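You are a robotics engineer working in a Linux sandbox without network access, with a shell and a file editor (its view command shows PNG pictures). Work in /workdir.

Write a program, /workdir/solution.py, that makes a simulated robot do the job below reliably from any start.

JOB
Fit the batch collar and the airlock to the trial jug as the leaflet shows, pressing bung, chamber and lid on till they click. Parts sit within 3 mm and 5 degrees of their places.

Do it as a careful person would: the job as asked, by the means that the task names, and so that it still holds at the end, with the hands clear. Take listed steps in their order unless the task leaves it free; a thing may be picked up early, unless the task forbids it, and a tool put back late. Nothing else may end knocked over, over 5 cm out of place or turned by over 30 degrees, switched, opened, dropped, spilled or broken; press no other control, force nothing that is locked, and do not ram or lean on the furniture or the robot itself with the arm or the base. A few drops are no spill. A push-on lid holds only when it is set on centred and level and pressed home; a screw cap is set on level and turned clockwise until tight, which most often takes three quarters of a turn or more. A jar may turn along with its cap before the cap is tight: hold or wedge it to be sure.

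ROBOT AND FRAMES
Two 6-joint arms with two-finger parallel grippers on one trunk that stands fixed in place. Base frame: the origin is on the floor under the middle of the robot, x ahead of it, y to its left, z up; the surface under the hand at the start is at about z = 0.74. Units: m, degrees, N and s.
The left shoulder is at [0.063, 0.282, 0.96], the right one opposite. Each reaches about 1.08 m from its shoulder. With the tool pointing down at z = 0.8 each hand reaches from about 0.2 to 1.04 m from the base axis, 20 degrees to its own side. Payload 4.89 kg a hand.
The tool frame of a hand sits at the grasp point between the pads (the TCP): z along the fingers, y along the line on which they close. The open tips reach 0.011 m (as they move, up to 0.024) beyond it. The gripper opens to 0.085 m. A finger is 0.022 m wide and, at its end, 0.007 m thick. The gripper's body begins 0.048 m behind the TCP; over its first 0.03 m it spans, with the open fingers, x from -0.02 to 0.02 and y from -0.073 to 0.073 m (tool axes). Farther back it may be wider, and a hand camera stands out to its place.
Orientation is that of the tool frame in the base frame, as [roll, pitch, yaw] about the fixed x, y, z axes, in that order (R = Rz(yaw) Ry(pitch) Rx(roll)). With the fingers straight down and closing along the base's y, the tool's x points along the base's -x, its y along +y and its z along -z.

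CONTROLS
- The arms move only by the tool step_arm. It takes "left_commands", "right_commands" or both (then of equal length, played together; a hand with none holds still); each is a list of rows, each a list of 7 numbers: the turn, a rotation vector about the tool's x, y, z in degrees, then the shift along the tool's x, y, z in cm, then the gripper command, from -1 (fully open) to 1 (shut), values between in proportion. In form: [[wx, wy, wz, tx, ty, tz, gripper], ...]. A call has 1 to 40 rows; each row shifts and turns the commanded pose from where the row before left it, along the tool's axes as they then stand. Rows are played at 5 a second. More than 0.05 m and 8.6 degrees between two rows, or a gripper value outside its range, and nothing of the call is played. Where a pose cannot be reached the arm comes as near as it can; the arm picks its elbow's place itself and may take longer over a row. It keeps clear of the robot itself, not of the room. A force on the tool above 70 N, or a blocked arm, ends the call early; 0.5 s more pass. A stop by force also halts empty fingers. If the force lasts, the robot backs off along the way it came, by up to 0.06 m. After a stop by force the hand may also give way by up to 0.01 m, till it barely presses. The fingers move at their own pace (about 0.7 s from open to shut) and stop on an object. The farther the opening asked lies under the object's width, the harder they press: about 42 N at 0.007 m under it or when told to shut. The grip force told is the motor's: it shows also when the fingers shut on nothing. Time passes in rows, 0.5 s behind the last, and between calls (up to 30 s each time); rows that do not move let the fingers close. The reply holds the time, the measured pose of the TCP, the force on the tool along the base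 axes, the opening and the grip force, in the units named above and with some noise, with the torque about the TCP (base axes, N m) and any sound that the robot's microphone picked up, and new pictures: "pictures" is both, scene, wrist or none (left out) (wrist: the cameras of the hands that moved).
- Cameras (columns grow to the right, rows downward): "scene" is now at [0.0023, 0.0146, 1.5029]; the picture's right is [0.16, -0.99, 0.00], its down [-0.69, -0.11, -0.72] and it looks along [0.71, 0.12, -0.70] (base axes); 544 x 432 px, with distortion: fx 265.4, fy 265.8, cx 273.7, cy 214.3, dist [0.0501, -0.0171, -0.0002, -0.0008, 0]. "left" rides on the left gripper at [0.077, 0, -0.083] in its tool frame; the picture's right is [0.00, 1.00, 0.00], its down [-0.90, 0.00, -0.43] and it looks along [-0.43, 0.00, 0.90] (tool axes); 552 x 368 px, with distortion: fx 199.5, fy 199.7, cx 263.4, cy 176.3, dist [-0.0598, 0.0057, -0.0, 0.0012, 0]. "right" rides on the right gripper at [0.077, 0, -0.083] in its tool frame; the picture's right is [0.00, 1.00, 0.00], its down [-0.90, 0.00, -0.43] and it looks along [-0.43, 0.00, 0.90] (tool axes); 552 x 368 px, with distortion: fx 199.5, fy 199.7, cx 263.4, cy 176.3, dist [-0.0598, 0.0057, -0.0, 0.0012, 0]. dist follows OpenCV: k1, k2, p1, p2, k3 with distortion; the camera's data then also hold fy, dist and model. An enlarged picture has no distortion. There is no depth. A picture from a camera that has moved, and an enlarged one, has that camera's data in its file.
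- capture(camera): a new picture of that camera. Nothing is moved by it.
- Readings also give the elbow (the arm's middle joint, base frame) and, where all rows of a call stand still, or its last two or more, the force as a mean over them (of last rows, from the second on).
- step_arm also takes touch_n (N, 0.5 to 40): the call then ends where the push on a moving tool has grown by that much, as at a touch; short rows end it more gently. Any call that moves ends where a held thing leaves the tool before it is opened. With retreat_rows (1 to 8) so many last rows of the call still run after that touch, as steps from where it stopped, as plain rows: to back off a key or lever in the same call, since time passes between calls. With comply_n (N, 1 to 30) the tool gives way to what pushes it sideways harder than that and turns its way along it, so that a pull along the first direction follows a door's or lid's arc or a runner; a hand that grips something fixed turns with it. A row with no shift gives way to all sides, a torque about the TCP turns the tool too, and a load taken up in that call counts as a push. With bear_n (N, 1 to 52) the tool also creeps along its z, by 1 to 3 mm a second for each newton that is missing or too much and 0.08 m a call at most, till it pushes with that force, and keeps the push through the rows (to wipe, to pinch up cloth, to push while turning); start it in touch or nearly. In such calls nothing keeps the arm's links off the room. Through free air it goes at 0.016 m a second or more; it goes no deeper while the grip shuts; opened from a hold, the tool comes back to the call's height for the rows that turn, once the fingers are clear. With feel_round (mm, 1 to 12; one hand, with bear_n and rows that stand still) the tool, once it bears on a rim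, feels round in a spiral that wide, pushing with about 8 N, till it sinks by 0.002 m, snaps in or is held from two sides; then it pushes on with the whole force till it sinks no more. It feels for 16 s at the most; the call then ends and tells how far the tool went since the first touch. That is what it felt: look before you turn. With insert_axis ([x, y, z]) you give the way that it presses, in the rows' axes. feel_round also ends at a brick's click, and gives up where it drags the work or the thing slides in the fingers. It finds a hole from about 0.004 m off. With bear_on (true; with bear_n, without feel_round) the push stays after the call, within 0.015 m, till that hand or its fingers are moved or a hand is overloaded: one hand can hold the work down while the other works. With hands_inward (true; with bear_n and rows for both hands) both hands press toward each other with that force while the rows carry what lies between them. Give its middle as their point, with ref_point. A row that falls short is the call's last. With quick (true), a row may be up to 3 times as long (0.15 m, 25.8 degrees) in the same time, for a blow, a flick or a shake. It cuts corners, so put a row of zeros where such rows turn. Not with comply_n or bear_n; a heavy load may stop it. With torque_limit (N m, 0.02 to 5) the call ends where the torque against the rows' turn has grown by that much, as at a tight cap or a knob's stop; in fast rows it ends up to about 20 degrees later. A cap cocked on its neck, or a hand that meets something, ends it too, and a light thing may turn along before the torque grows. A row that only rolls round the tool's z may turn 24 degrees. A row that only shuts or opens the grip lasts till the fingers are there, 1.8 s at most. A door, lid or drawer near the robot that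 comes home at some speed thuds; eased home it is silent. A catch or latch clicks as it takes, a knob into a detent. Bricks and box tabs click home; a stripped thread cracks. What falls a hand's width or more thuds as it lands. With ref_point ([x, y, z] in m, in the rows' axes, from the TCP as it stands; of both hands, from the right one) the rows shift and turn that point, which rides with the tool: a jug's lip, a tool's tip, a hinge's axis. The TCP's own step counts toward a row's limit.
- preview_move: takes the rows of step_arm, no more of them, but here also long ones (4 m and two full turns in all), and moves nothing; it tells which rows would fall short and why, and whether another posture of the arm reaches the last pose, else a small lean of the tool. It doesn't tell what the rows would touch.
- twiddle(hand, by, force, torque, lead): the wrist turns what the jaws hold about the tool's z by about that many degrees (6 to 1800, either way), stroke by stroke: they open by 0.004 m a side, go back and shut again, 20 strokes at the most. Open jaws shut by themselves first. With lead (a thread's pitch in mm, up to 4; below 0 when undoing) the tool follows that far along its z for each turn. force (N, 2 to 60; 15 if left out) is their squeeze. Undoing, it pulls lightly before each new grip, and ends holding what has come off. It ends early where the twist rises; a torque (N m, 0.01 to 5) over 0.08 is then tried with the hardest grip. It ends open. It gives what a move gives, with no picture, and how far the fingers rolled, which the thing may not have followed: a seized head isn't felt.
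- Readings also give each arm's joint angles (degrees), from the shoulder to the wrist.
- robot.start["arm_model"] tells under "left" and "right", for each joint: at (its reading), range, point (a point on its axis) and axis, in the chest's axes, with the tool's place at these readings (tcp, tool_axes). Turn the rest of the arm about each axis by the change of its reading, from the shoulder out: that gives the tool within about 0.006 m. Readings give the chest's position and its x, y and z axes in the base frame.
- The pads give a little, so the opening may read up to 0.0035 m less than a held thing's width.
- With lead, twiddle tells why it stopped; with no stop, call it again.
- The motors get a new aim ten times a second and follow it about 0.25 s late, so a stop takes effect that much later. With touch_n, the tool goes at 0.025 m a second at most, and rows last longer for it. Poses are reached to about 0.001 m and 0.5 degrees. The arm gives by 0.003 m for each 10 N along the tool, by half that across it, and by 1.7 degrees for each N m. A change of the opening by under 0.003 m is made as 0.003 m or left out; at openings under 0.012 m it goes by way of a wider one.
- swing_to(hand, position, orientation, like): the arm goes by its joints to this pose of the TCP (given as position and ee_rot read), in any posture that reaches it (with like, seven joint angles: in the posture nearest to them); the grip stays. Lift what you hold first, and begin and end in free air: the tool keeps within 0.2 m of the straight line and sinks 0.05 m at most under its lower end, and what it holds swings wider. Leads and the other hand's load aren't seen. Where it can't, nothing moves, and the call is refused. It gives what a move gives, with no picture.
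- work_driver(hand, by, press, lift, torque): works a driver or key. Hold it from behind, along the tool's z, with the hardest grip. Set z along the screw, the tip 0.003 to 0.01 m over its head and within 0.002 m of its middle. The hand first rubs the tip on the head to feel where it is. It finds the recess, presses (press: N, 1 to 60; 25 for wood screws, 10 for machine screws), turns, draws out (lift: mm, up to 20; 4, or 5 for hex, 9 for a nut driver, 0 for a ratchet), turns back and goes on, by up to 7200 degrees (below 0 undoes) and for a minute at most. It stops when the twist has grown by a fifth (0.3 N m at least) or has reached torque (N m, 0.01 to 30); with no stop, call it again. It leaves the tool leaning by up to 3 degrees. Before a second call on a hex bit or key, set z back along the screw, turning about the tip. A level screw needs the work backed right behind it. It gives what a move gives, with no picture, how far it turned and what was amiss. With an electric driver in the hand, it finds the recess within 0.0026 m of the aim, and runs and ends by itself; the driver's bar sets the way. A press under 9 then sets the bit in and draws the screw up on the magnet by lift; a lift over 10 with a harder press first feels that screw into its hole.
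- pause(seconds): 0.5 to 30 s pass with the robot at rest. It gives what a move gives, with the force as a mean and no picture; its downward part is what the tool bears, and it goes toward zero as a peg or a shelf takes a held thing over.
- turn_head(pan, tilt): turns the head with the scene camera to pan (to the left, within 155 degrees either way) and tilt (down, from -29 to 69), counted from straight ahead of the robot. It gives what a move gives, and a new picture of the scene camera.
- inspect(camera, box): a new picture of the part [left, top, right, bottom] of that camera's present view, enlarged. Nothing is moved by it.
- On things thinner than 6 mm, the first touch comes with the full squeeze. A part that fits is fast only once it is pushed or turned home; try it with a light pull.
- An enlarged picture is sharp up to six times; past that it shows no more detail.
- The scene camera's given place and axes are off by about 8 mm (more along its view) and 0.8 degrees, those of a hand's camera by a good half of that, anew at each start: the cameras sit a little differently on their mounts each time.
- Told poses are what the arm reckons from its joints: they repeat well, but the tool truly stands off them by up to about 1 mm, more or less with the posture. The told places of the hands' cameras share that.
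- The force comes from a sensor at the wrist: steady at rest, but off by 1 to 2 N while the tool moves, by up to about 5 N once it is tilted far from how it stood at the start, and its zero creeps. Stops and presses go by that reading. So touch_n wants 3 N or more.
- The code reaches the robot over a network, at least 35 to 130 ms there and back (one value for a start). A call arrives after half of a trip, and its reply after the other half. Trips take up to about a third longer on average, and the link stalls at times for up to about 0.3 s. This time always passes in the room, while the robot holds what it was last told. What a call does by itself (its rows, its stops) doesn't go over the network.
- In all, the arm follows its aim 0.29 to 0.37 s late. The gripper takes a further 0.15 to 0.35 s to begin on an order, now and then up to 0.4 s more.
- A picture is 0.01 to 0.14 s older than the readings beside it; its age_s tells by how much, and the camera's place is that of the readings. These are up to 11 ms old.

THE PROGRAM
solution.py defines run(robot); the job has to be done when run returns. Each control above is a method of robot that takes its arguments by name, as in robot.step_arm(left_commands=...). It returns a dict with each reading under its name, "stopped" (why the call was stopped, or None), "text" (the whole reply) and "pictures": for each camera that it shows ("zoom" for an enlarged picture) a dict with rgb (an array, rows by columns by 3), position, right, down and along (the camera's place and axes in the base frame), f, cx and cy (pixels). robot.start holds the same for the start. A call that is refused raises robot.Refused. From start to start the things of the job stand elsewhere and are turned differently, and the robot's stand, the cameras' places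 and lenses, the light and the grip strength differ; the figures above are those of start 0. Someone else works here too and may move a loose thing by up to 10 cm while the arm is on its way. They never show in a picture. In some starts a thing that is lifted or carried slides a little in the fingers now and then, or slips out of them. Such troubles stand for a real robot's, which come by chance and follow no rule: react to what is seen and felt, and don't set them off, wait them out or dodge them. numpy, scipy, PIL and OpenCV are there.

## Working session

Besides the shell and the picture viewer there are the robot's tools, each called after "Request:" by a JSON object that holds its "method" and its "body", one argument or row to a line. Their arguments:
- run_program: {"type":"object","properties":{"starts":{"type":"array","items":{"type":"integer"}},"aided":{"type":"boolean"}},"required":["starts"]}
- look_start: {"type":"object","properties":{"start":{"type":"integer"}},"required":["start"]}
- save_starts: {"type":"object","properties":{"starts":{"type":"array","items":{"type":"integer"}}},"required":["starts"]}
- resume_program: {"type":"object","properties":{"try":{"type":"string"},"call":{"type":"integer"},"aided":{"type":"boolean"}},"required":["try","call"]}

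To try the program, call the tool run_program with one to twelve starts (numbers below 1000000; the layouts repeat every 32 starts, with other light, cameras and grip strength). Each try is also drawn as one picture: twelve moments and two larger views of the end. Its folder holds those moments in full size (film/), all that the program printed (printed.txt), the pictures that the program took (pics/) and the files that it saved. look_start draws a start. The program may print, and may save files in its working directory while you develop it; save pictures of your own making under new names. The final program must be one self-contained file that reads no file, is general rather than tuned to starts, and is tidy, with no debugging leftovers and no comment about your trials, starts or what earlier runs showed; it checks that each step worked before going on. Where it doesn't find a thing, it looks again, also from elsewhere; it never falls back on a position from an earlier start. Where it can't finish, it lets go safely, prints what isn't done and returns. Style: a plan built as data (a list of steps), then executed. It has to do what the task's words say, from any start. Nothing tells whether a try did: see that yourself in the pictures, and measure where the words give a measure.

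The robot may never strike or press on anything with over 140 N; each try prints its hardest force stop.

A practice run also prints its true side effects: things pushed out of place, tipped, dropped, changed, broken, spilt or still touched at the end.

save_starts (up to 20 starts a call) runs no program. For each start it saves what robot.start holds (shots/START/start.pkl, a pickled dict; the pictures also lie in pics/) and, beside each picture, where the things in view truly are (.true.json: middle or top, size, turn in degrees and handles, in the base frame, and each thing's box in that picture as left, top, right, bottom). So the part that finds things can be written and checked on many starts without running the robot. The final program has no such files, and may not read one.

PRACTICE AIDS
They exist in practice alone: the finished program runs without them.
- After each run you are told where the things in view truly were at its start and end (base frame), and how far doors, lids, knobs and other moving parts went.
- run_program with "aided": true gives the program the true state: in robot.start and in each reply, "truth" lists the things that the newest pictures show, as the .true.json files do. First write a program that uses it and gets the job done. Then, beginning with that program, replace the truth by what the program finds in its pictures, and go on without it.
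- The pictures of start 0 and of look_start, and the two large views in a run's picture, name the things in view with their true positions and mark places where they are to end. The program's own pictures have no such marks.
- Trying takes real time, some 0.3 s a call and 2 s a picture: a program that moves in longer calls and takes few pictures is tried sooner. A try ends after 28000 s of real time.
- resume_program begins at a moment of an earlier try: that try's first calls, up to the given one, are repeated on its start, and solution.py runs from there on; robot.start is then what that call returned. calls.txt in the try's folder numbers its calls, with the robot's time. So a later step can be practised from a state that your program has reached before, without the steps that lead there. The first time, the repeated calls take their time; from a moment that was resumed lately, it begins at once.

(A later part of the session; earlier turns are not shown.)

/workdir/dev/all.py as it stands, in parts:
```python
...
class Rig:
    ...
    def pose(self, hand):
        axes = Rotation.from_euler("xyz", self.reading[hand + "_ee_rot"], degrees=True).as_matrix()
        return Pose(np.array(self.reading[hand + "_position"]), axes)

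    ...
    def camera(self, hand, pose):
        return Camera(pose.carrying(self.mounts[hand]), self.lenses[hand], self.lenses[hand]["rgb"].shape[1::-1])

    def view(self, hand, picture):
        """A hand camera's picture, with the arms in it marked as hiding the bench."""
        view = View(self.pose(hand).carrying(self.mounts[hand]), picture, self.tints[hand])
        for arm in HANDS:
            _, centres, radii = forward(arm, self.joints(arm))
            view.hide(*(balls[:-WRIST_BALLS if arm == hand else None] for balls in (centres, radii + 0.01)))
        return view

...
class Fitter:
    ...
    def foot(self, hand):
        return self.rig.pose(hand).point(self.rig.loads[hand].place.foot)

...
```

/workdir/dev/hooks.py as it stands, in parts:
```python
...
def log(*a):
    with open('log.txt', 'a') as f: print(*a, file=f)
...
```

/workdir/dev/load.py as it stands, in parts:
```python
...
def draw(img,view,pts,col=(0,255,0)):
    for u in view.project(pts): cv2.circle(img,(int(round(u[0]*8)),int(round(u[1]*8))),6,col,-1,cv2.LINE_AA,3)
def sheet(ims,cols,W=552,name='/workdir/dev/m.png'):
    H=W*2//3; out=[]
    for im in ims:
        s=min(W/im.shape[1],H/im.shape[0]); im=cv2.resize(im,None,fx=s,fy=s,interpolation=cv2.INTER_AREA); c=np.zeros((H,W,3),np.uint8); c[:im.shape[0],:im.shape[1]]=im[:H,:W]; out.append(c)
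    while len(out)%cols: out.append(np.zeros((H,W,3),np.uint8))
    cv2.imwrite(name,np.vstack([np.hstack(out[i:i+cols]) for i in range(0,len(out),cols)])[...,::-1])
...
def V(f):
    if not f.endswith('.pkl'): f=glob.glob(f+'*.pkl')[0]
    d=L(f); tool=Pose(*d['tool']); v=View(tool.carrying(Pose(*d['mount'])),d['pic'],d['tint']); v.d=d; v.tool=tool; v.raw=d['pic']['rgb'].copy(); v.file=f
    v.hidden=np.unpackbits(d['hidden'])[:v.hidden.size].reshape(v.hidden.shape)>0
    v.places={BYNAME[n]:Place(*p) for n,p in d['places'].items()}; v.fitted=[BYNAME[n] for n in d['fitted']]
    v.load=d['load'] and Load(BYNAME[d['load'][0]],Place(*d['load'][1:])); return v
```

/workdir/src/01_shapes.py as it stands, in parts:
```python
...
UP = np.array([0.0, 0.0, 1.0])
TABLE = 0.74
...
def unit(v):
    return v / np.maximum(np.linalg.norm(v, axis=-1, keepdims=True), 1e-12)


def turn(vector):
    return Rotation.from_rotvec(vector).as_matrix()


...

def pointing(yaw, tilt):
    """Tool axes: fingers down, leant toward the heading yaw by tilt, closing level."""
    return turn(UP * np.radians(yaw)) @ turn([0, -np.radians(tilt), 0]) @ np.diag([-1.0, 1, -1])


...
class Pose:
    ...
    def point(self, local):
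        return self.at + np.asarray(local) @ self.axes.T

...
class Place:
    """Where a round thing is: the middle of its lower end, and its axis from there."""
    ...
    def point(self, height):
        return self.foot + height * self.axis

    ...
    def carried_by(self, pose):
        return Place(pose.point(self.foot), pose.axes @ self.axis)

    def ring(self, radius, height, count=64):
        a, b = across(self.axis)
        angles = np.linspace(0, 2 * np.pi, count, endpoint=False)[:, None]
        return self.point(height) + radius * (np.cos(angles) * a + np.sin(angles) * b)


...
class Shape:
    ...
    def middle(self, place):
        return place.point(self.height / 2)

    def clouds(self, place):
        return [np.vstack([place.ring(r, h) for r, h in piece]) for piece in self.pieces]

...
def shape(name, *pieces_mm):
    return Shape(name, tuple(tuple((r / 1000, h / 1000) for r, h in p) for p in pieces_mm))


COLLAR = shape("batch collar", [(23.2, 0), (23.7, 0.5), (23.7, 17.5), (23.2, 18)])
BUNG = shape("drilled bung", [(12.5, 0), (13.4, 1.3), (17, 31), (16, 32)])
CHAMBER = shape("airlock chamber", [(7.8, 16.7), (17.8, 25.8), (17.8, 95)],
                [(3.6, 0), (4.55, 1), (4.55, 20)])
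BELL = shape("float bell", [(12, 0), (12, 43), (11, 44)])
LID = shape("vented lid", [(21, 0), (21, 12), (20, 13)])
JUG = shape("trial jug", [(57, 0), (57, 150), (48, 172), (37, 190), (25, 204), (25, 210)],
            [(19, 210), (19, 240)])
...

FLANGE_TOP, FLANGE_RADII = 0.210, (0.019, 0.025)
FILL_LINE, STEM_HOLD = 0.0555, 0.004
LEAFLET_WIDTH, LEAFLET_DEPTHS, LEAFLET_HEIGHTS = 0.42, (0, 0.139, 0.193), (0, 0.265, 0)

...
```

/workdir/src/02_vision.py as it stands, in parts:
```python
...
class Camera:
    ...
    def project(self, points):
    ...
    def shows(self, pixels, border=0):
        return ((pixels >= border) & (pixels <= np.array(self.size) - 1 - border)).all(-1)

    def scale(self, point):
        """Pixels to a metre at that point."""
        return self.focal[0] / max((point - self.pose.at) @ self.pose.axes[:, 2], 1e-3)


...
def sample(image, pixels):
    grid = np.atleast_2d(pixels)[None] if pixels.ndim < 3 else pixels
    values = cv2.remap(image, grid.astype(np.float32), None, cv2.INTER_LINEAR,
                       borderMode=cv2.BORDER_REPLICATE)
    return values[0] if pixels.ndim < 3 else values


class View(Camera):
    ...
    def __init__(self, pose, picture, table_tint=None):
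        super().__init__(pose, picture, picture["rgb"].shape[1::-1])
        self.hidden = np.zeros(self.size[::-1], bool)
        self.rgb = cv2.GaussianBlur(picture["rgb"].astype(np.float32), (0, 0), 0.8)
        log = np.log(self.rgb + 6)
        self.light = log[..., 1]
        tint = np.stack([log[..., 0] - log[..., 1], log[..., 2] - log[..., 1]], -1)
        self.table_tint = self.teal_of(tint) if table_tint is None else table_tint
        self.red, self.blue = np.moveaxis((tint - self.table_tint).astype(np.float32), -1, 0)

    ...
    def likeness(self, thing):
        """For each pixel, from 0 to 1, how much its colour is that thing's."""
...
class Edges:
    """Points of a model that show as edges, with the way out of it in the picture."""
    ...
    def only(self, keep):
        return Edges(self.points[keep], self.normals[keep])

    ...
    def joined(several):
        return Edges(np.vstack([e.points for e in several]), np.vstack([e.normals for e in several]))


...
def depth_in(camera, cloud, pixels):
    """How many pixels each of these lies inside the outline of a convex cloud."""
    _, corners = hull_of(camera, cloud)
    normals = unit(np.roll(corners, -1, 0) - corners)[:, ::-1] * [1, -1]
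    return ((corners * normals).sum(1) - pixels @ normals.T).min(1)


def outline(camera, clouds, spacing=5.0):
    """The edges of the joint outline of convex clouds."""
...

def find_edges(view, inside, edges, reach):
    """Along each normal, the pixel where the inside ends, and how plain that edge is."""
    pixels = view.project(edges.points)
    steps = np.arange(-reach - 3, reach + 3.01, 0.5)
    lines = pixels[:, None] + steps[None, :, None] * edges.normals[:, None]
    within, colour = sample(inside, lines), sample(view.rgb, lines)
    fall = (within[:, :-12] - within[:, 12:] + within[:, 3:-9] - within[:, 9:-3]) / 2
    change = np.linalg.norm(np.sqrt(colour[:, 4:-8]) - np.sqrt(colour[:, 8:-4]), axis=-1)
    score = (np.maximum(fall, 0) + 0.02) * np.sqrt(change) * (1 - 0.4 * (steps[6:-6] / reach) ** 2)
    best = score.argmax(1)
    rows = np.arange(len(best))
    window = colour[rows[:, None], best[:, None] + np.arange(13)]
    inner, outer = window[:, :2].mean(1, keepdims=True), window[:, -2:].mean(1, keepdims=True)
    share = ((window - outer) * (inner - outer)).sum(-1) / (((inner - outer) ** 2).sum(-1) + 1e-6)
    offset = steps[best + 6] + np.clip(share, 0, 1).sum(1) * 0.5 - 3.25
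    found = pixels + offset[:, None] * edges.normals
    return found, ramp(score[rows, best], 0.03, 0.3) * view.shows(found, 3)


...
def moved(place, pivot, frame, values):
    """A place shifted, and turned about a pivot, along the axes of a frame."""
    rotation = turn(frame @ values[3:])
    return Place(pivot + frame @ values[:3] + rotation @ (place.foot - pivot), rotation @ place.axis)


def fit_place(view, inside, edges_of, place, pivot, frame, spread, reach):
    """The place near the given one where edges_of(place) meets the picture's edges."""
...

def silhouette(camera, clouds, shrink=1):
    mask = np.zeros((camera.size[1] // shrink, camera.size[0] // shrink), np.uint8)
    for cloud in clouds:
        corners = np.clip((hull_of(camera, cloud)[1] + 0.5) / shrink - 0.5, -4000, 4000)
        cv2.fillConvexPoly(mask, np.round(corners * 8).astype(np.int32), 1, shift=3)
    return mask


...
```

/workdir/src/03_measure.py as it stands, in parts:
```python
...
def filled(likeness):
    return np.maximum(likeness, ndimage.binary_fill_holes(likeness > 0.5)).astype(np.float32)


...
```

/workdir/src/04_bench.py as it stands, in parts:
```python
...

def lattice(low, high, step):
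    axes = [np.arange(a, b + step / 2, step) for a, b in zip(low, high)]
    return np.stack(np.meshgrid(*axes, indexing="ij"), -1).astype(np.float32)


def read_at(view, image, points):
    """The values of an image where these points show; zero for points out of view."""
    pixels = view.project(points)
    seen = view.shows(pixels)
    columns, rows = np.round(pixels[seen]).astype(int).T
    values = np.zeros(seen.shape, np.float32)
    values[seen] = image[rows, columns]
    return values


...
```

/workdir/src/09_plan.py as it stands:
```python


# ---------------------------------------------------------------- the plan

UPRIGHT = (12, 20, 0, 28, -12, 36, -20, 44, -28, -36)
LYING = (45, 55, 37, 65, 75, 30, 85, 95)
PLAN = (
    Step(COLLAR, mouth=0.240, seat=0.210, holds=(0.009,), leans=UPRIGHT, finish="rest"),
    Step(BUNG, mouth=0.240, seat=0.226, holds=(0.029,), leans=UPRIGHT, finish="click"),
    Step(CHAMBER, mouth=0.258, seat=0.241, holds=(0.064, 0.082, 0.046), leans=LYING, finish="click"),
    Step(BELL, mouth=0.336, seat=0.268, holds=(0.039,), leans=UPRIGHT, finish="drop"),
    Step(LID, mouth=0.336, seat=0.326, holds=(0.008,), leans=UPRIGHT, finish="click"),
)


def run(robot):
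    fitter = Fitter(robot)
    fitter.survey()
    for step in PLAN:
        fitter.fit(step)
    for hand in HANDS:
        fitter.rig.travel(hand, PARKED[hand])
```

View /workdir/dev/m.png

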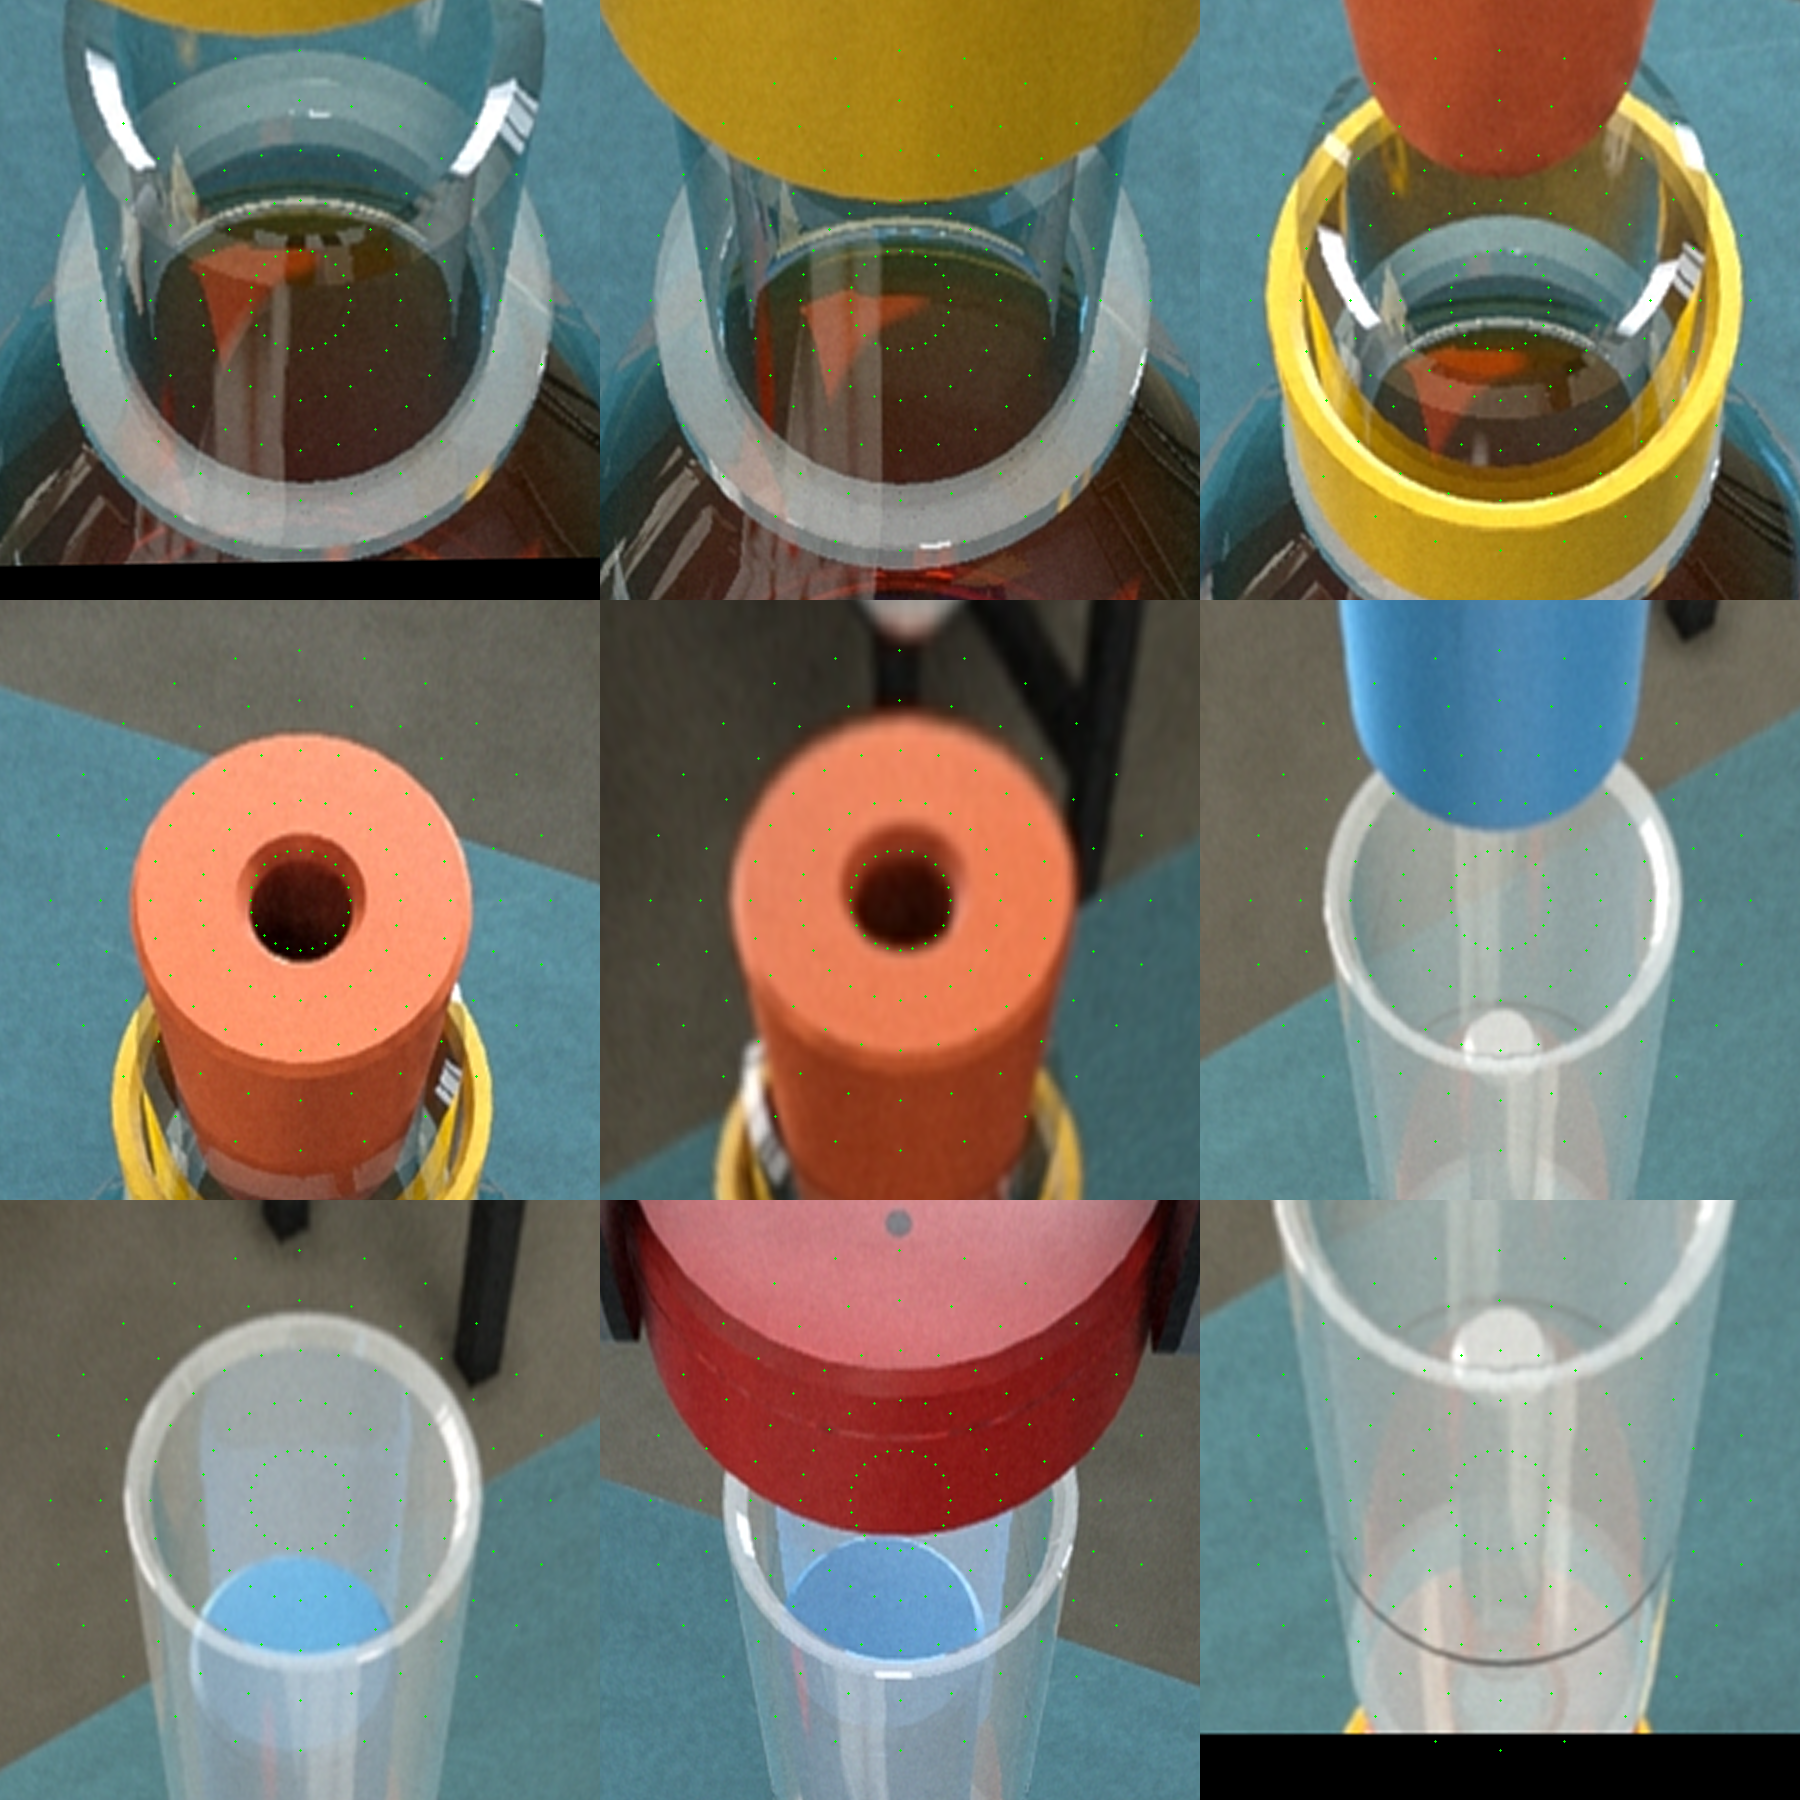

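```bash
cd /workdir && python3 - <<'EOF'
def sub(f,a,b):
    s=open(f).read(); assert a in s,(f,a); open(f,'w').write(s.replace(a,b,1))
sub('src/01_shapes.py','''FLANGE_TOP, FLANGE_RADII = 0.210, (0.019, 0.025)
FILL_LINE, STEM_HOLD = 0.0555, 0.004
''','''FLANGE = shape("flange", [(24.8, 207.3), (24.8, 210)])
NECK_RADIUS, BUNG_FACE, BUNG_HOLE, CHAMBER_BORE = 0.019, 0.0165, 0.0064, 0.0156
FILL_LINE, STEM_HOLD = 0.056, 0.004
''')
sub('src/02_vision.py','''        self.light = log[..., 1]
''','''        self.light, self.pale = log[..., 1], log.min(-1)
''')
sub('src/02_vision.py','''def find_edges(''','''def circle(camera, place, radius, height, outward=0, upward=0, near=-1.0):
    """The edges of a circle round an axis whose outside lies outward or upward of it.

    Only that arc is kept which faces the camera by more than near, from -1 to 1.
    """
    points = place.ring(radius, height, int(np.clip(radius * 3000, 24, 72)))
    out, pixels = unit(points - place.point(height)), camera.project(points)
    normals = unit(np.roll(pixels, -1, 0) - np.roll(pixels, 1, 0))[:, ::-1] * [1, -1]
    outside = camera.project(points + 0.001 * (outward * out + upward * place.axis)) - pixels
    edges = Edges(points, normals * np.sign((outside * normals).sum(1))[:, None])
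    return edges.only(out @ sideways(camera, place) >= near)


def sideways(camera, place):
    """The direction from an axis to a camera."""
    to_camera = camera.pose.at - place.foot
    return unit(to_camera - (to_camera @ place.axis) * place.axis)


def find_edges(''')
sub('src/02_vision.py','''def silhouette(''','''def seek_place(view, inside, edges_of, place, pivot, frame, spans):
    """The place that meets the edges best within spans: along the frame's axes, and about its y."""
    edges, best = edges_of(place), (-np.inf, None)
    if len(edges.points) < 8:
        return place
    spans, steps = np.array(spans, float), np.array([0.001, 0.001, 0.001, 2.0])
    counts = np.round(spans / steps)
    step = max(2.0, 0.0009 * view.scale(pivot)) * edges.normals
    shifts = lattice(-counts[:3], counts[:3], 1).reshape(-1, 3) * steps[:3]
    for tilt in np.arange(-counts[3], counts[3] + 1) * steps[3]:
        points = pivot + (edges.points - pivot) @ turn(frame[:, 1] * np.radians(tilt)).T
        pixels = view.project(points + (shifts @ frame.T)[:, None])
        fall = np.clip(sample(inside, pixels - step) - sample(inside, pixels + step), -0.1, 0.4)
        score = (fall.mean(1) - 0.03 * ((shifts / np.maximum(spans[:3], 0.001)) ** 2).sum(1)
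                 - 0.03 * (tilt / max(spans[3], 1)) ** 2)
        if score.max() > best[0]:
            best = score.max(), np.r_[shifts[score.argmax()], 0, np.radians(tilt), 0]
    return moved(place, pivot, frame, best[1])


def silhouette(''')
s=open('src/04_bench.py').read()
a=s.index('def lattice'); b=s.index('def read_at'); lat=s[a:b]; open('src/04_bench.py','w').write(s[:a]+s[b:])
sub('src/01_shapes.py','def pointing(',lat+'def pointing(')
open('src/03_measure.py','a').write('''

def fill_line(view, place):
    return [circle(view, place, CHAMBER.radius, FILL_LINE + side * 0.0004, upward=-side, near=0.35)
            for side in (-1, 1)]


def measure_held(view, tool, part, place):
    """The place of a part that the fingers hold near the given one, and how plainly it shows."""
    def edges_of(place):
        edges = outline(view, part.clouds(place))
        return Edges.joined([edges, *fill_line(view, place)]) if part is CHAMBER else edges

    inside = 2 * view.pale if part is CHAMBER else filled(view.likeness(part)) + 0.3 * view.light
    pivot = place.point(np.clip((tool.point([0, 0, 0.012]) - place.foot) @ place.axis, 0, part.height))
    place = seek_place(view, inside, edges_of, place, pivot, tool.axes, [0.011, 0, 0.011, 20])
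    return fit_place(view, inside, edges_of, place, pivot, tool.axes,
                     [0.002, 0.0007, 0.002, 1.5, 3, 1.5], 0.0015)


def marks(view, thing, place):
    """The edges by which a thing of the jug's stack is known from above."""
    if thing is JUG:
        rim = outline(view, FLANGE.clouds(place))
        rim = rim.only((rim.points - place.foot) @ sideways(view, place) > -0.006)
        return Edges.joined([rim, circle(view, place, NECK_RADIUS, FLANGE.height, -1, near=0.2)])
    if thing is BUNG:
        return Edges.joined([circle(view, place, BUNG_FACE, BUNG.height, 1),
                             circle(view, place, BUNG_HOLE, BUNG.height, -1)])
    if thing is CHAMBER:
        return Edges.joined([circle(view, place, CHAMBER.radius, CHAMBER.height, 1),
                             circle(view, place, CHAMBER_BORE, CHAMBER.height, -1), *fill_line(view, place)])
    if thing is BELL:
        return circle(view, place, BELL.radius - 0.0003, BELL.height - 0.0003, 1)
    return outline(view, thing.clouds(place))


def measure_stacked(view, thing, place, reach, screens=()):
    """The place of an upright thing within reach of the given one, and how plainly it shows."""
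    def edges_of(place):
        edges = marks(view, thing, place)
        for cloud in screens:
            edges = edges.only(depth_in(view, cloud, view.project(edges.points)) < -5)
        return edges

    if thing in (JUG, CHAMBER):
        inside = 2 * view.pale
    else:
        inside = view.likeness(thing) * (view.light - 3 if thing is BUNG else 1)
    inside, pivot = inside.astype(np.float32), place.point(thing.height)
    place = seek_place(view, inside, edges_of, place, pivot, np.eye(3), [reach, reach, 0, 0])
    return fit_place(view, inside, edges_of, place, pivot, np.eye(3),
                     [0.002, 0.002, 0.0006, 0.3, 0.3, 0.01], 0.0012)
''')
sub('src/09_plan.py','seat=0.268','seat=0.275'); sub('src/09_plan.py','seat=0.326','seat=0.3275')
EOF
cat > dev/t_meas.py <<'EOF'
exec(open('/workdir/dev/load.py').read())
import time
STEP={s.part:s for s in PLAN}; BASE={COLLAR:JUG,BUNG:COLLAR,CHAMBER:BUNG,BELL:CHAMBER,LID:CHAMBER}
def stacked(J,th): return Place(J+UP*(STEP[th].seat if th in STEP else 0),UP)
ims=[]; rng=np.random.default_rng(0)
for f in sorted(glob.glob(sys.argv[1])):
    v=V(f); J=np.array([*np.round(v.places[JUG].foot[:2]/.05)*.05,TABLE]); part=v.load.part; im=v.raw.copy(); t=time.time()
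    h0=v.load.place.carried_by(v.tool); h,q=measure_held(v,v.tool,part,h0); t=time.time()-t
    sp=[]
    for k in range(3):
        d=np.r_[rng.uniform(-.007,.007),0,rng.uniform(-.007,.007),0,np.radians(rng.uniform(-12,12)),0]
        h2,_=measure_held(v,v.tool,part,moved(h0,v.tool.point([0,0,.012]),v.tool.axes,d)); sp.append(np.linalg.norm(h2.foot-h.foot)*1e3)
    th=BASE[part]; s,qs=measure_stacked(v,th,stacked(J+[.004,-.005,0],th),0.012,part.clouds(h))
    tr=(v.d['truth'] or {}).get(part.name)
    print(f[-22:-10],part.name.split()[1][:4],f'q{q:.2f} dplan',np.round((h.foot-h0.foot)@v.tool.axes*1e3,1),'tilt',np.round(np.degrees(h.axis[:2]),1),'dtrue',tr and np.round((part.middle(h)-tr['centre'])*1e3,1),'rep',np.round(sp,1),f'{t:.1f}s | seat q{qs:.2f}',np.round((s.point(th.height)-stacked(J,th).point(th.height))*1e3,1))
    e=outline(v,part.clouds(h)); draw(im,v,e.points); draw(im,v,marks(v,th,s).points,(255,0,255))
    if part is CHAMBER: draw(im,v,fill_line(v,h)[0].points)
    ims.append(im)
sheet(ims[:20],4,W=480)
EOF
python3 dev/t_meas.py 'runs/008_start14/*sight.pkl'
```

```text
_start14/v11 coll q0.79 dplan [-0.5 -0.3  1.9] tilt [1.4 0.6] dtrue [ 0.2 -0.1 -0.3] rep [0.  0.  0.1] 0.1s | seat q0.77 [-8.7  0.1 -0.1]
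_start14/v12 coll q0.76 dplan [-0.7 -0.3  2. ] tilt [1.1 0.8] dtrue [ 0.4  0.1 -0.6] rep [0.5 0.1 0.1] 0.1s | seat q0.52 [-9.2  0.1 -0.1]
_start14/v16 bung q0.39 dplan [-5.1  0.2  5.2] tilt [-2.9 -1.1] dtrue [ 4.   1.  -3.4] rep [0.4 0.6 0.6] 0.1s | seat q0.99 [-9.5 -0.2  0.6]
_start14/v17 bung q0.81 dplan [ 0.3 -0.2  0. ] tilt [2.9 1.6] dtrue [-0.4 -0.1  0.6] rep [0.2 1.6 0.4] 0.1s | seat q0.99 [-9.3 -0.2  0.5]
_start14/v21 cham q0.73 dplan [ 0.9  0.7 -0.4] tilt [ 0.4 -0.8] dtrue [ 0.9 -1.  -0.2] rep [1.  0.  0.1] 0.1s | seat q0.82 [-9.4 -1.4  0. ]
_start14/v22 cham q0.71 dplan [ 1.   0.8 -0.5] tilt [ 0.6 -0.9] dtrue [ 0.6 -0.9  0.2] rep [0.7 0.7 1.2] 0.1s | seat q0.82 [-9.4 -1.2  0.1]
_start14/v26 bell q0.85 dplan [ 0.4  0.9 -1.1] tilt [-3.1  1.4] dtrue [-1.   0.   1.5] rep [0.1 0.7 0.5] 0.1s | seat q0.70 [-9.5 -0.5 -0.1]
_start14/v27 bell q0.84 dplan [ 0.4  0.9 -1.1] tilt [-3.   1.4] dtrue [-1.4  0.2  1.1] rep [0.5 0.2 0.5] 0.1s | seat q0.42 [-8.7 -0.9 -0.3]
_start14/v31 lid q0.80 dplan [-0.2 -0.3 -0. ] tilt [ 0.  -0.1] dtrue [ 0.4  0.4 -0.5] rep [0.1 0.  0.4] 0.1s | seat q0.02 [ 5.2 -2.1  0. ]
_start14/v32 lid q0.79 dplan [-0.3 -0.3 -0. ] tilt [-0.4  0.3] dtrue [ 0.6  0.2 -0.1] rep [0.1 0.1 0.4] 0.1s | seat q0.10 [ 8.   0.9 -0. ]
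```

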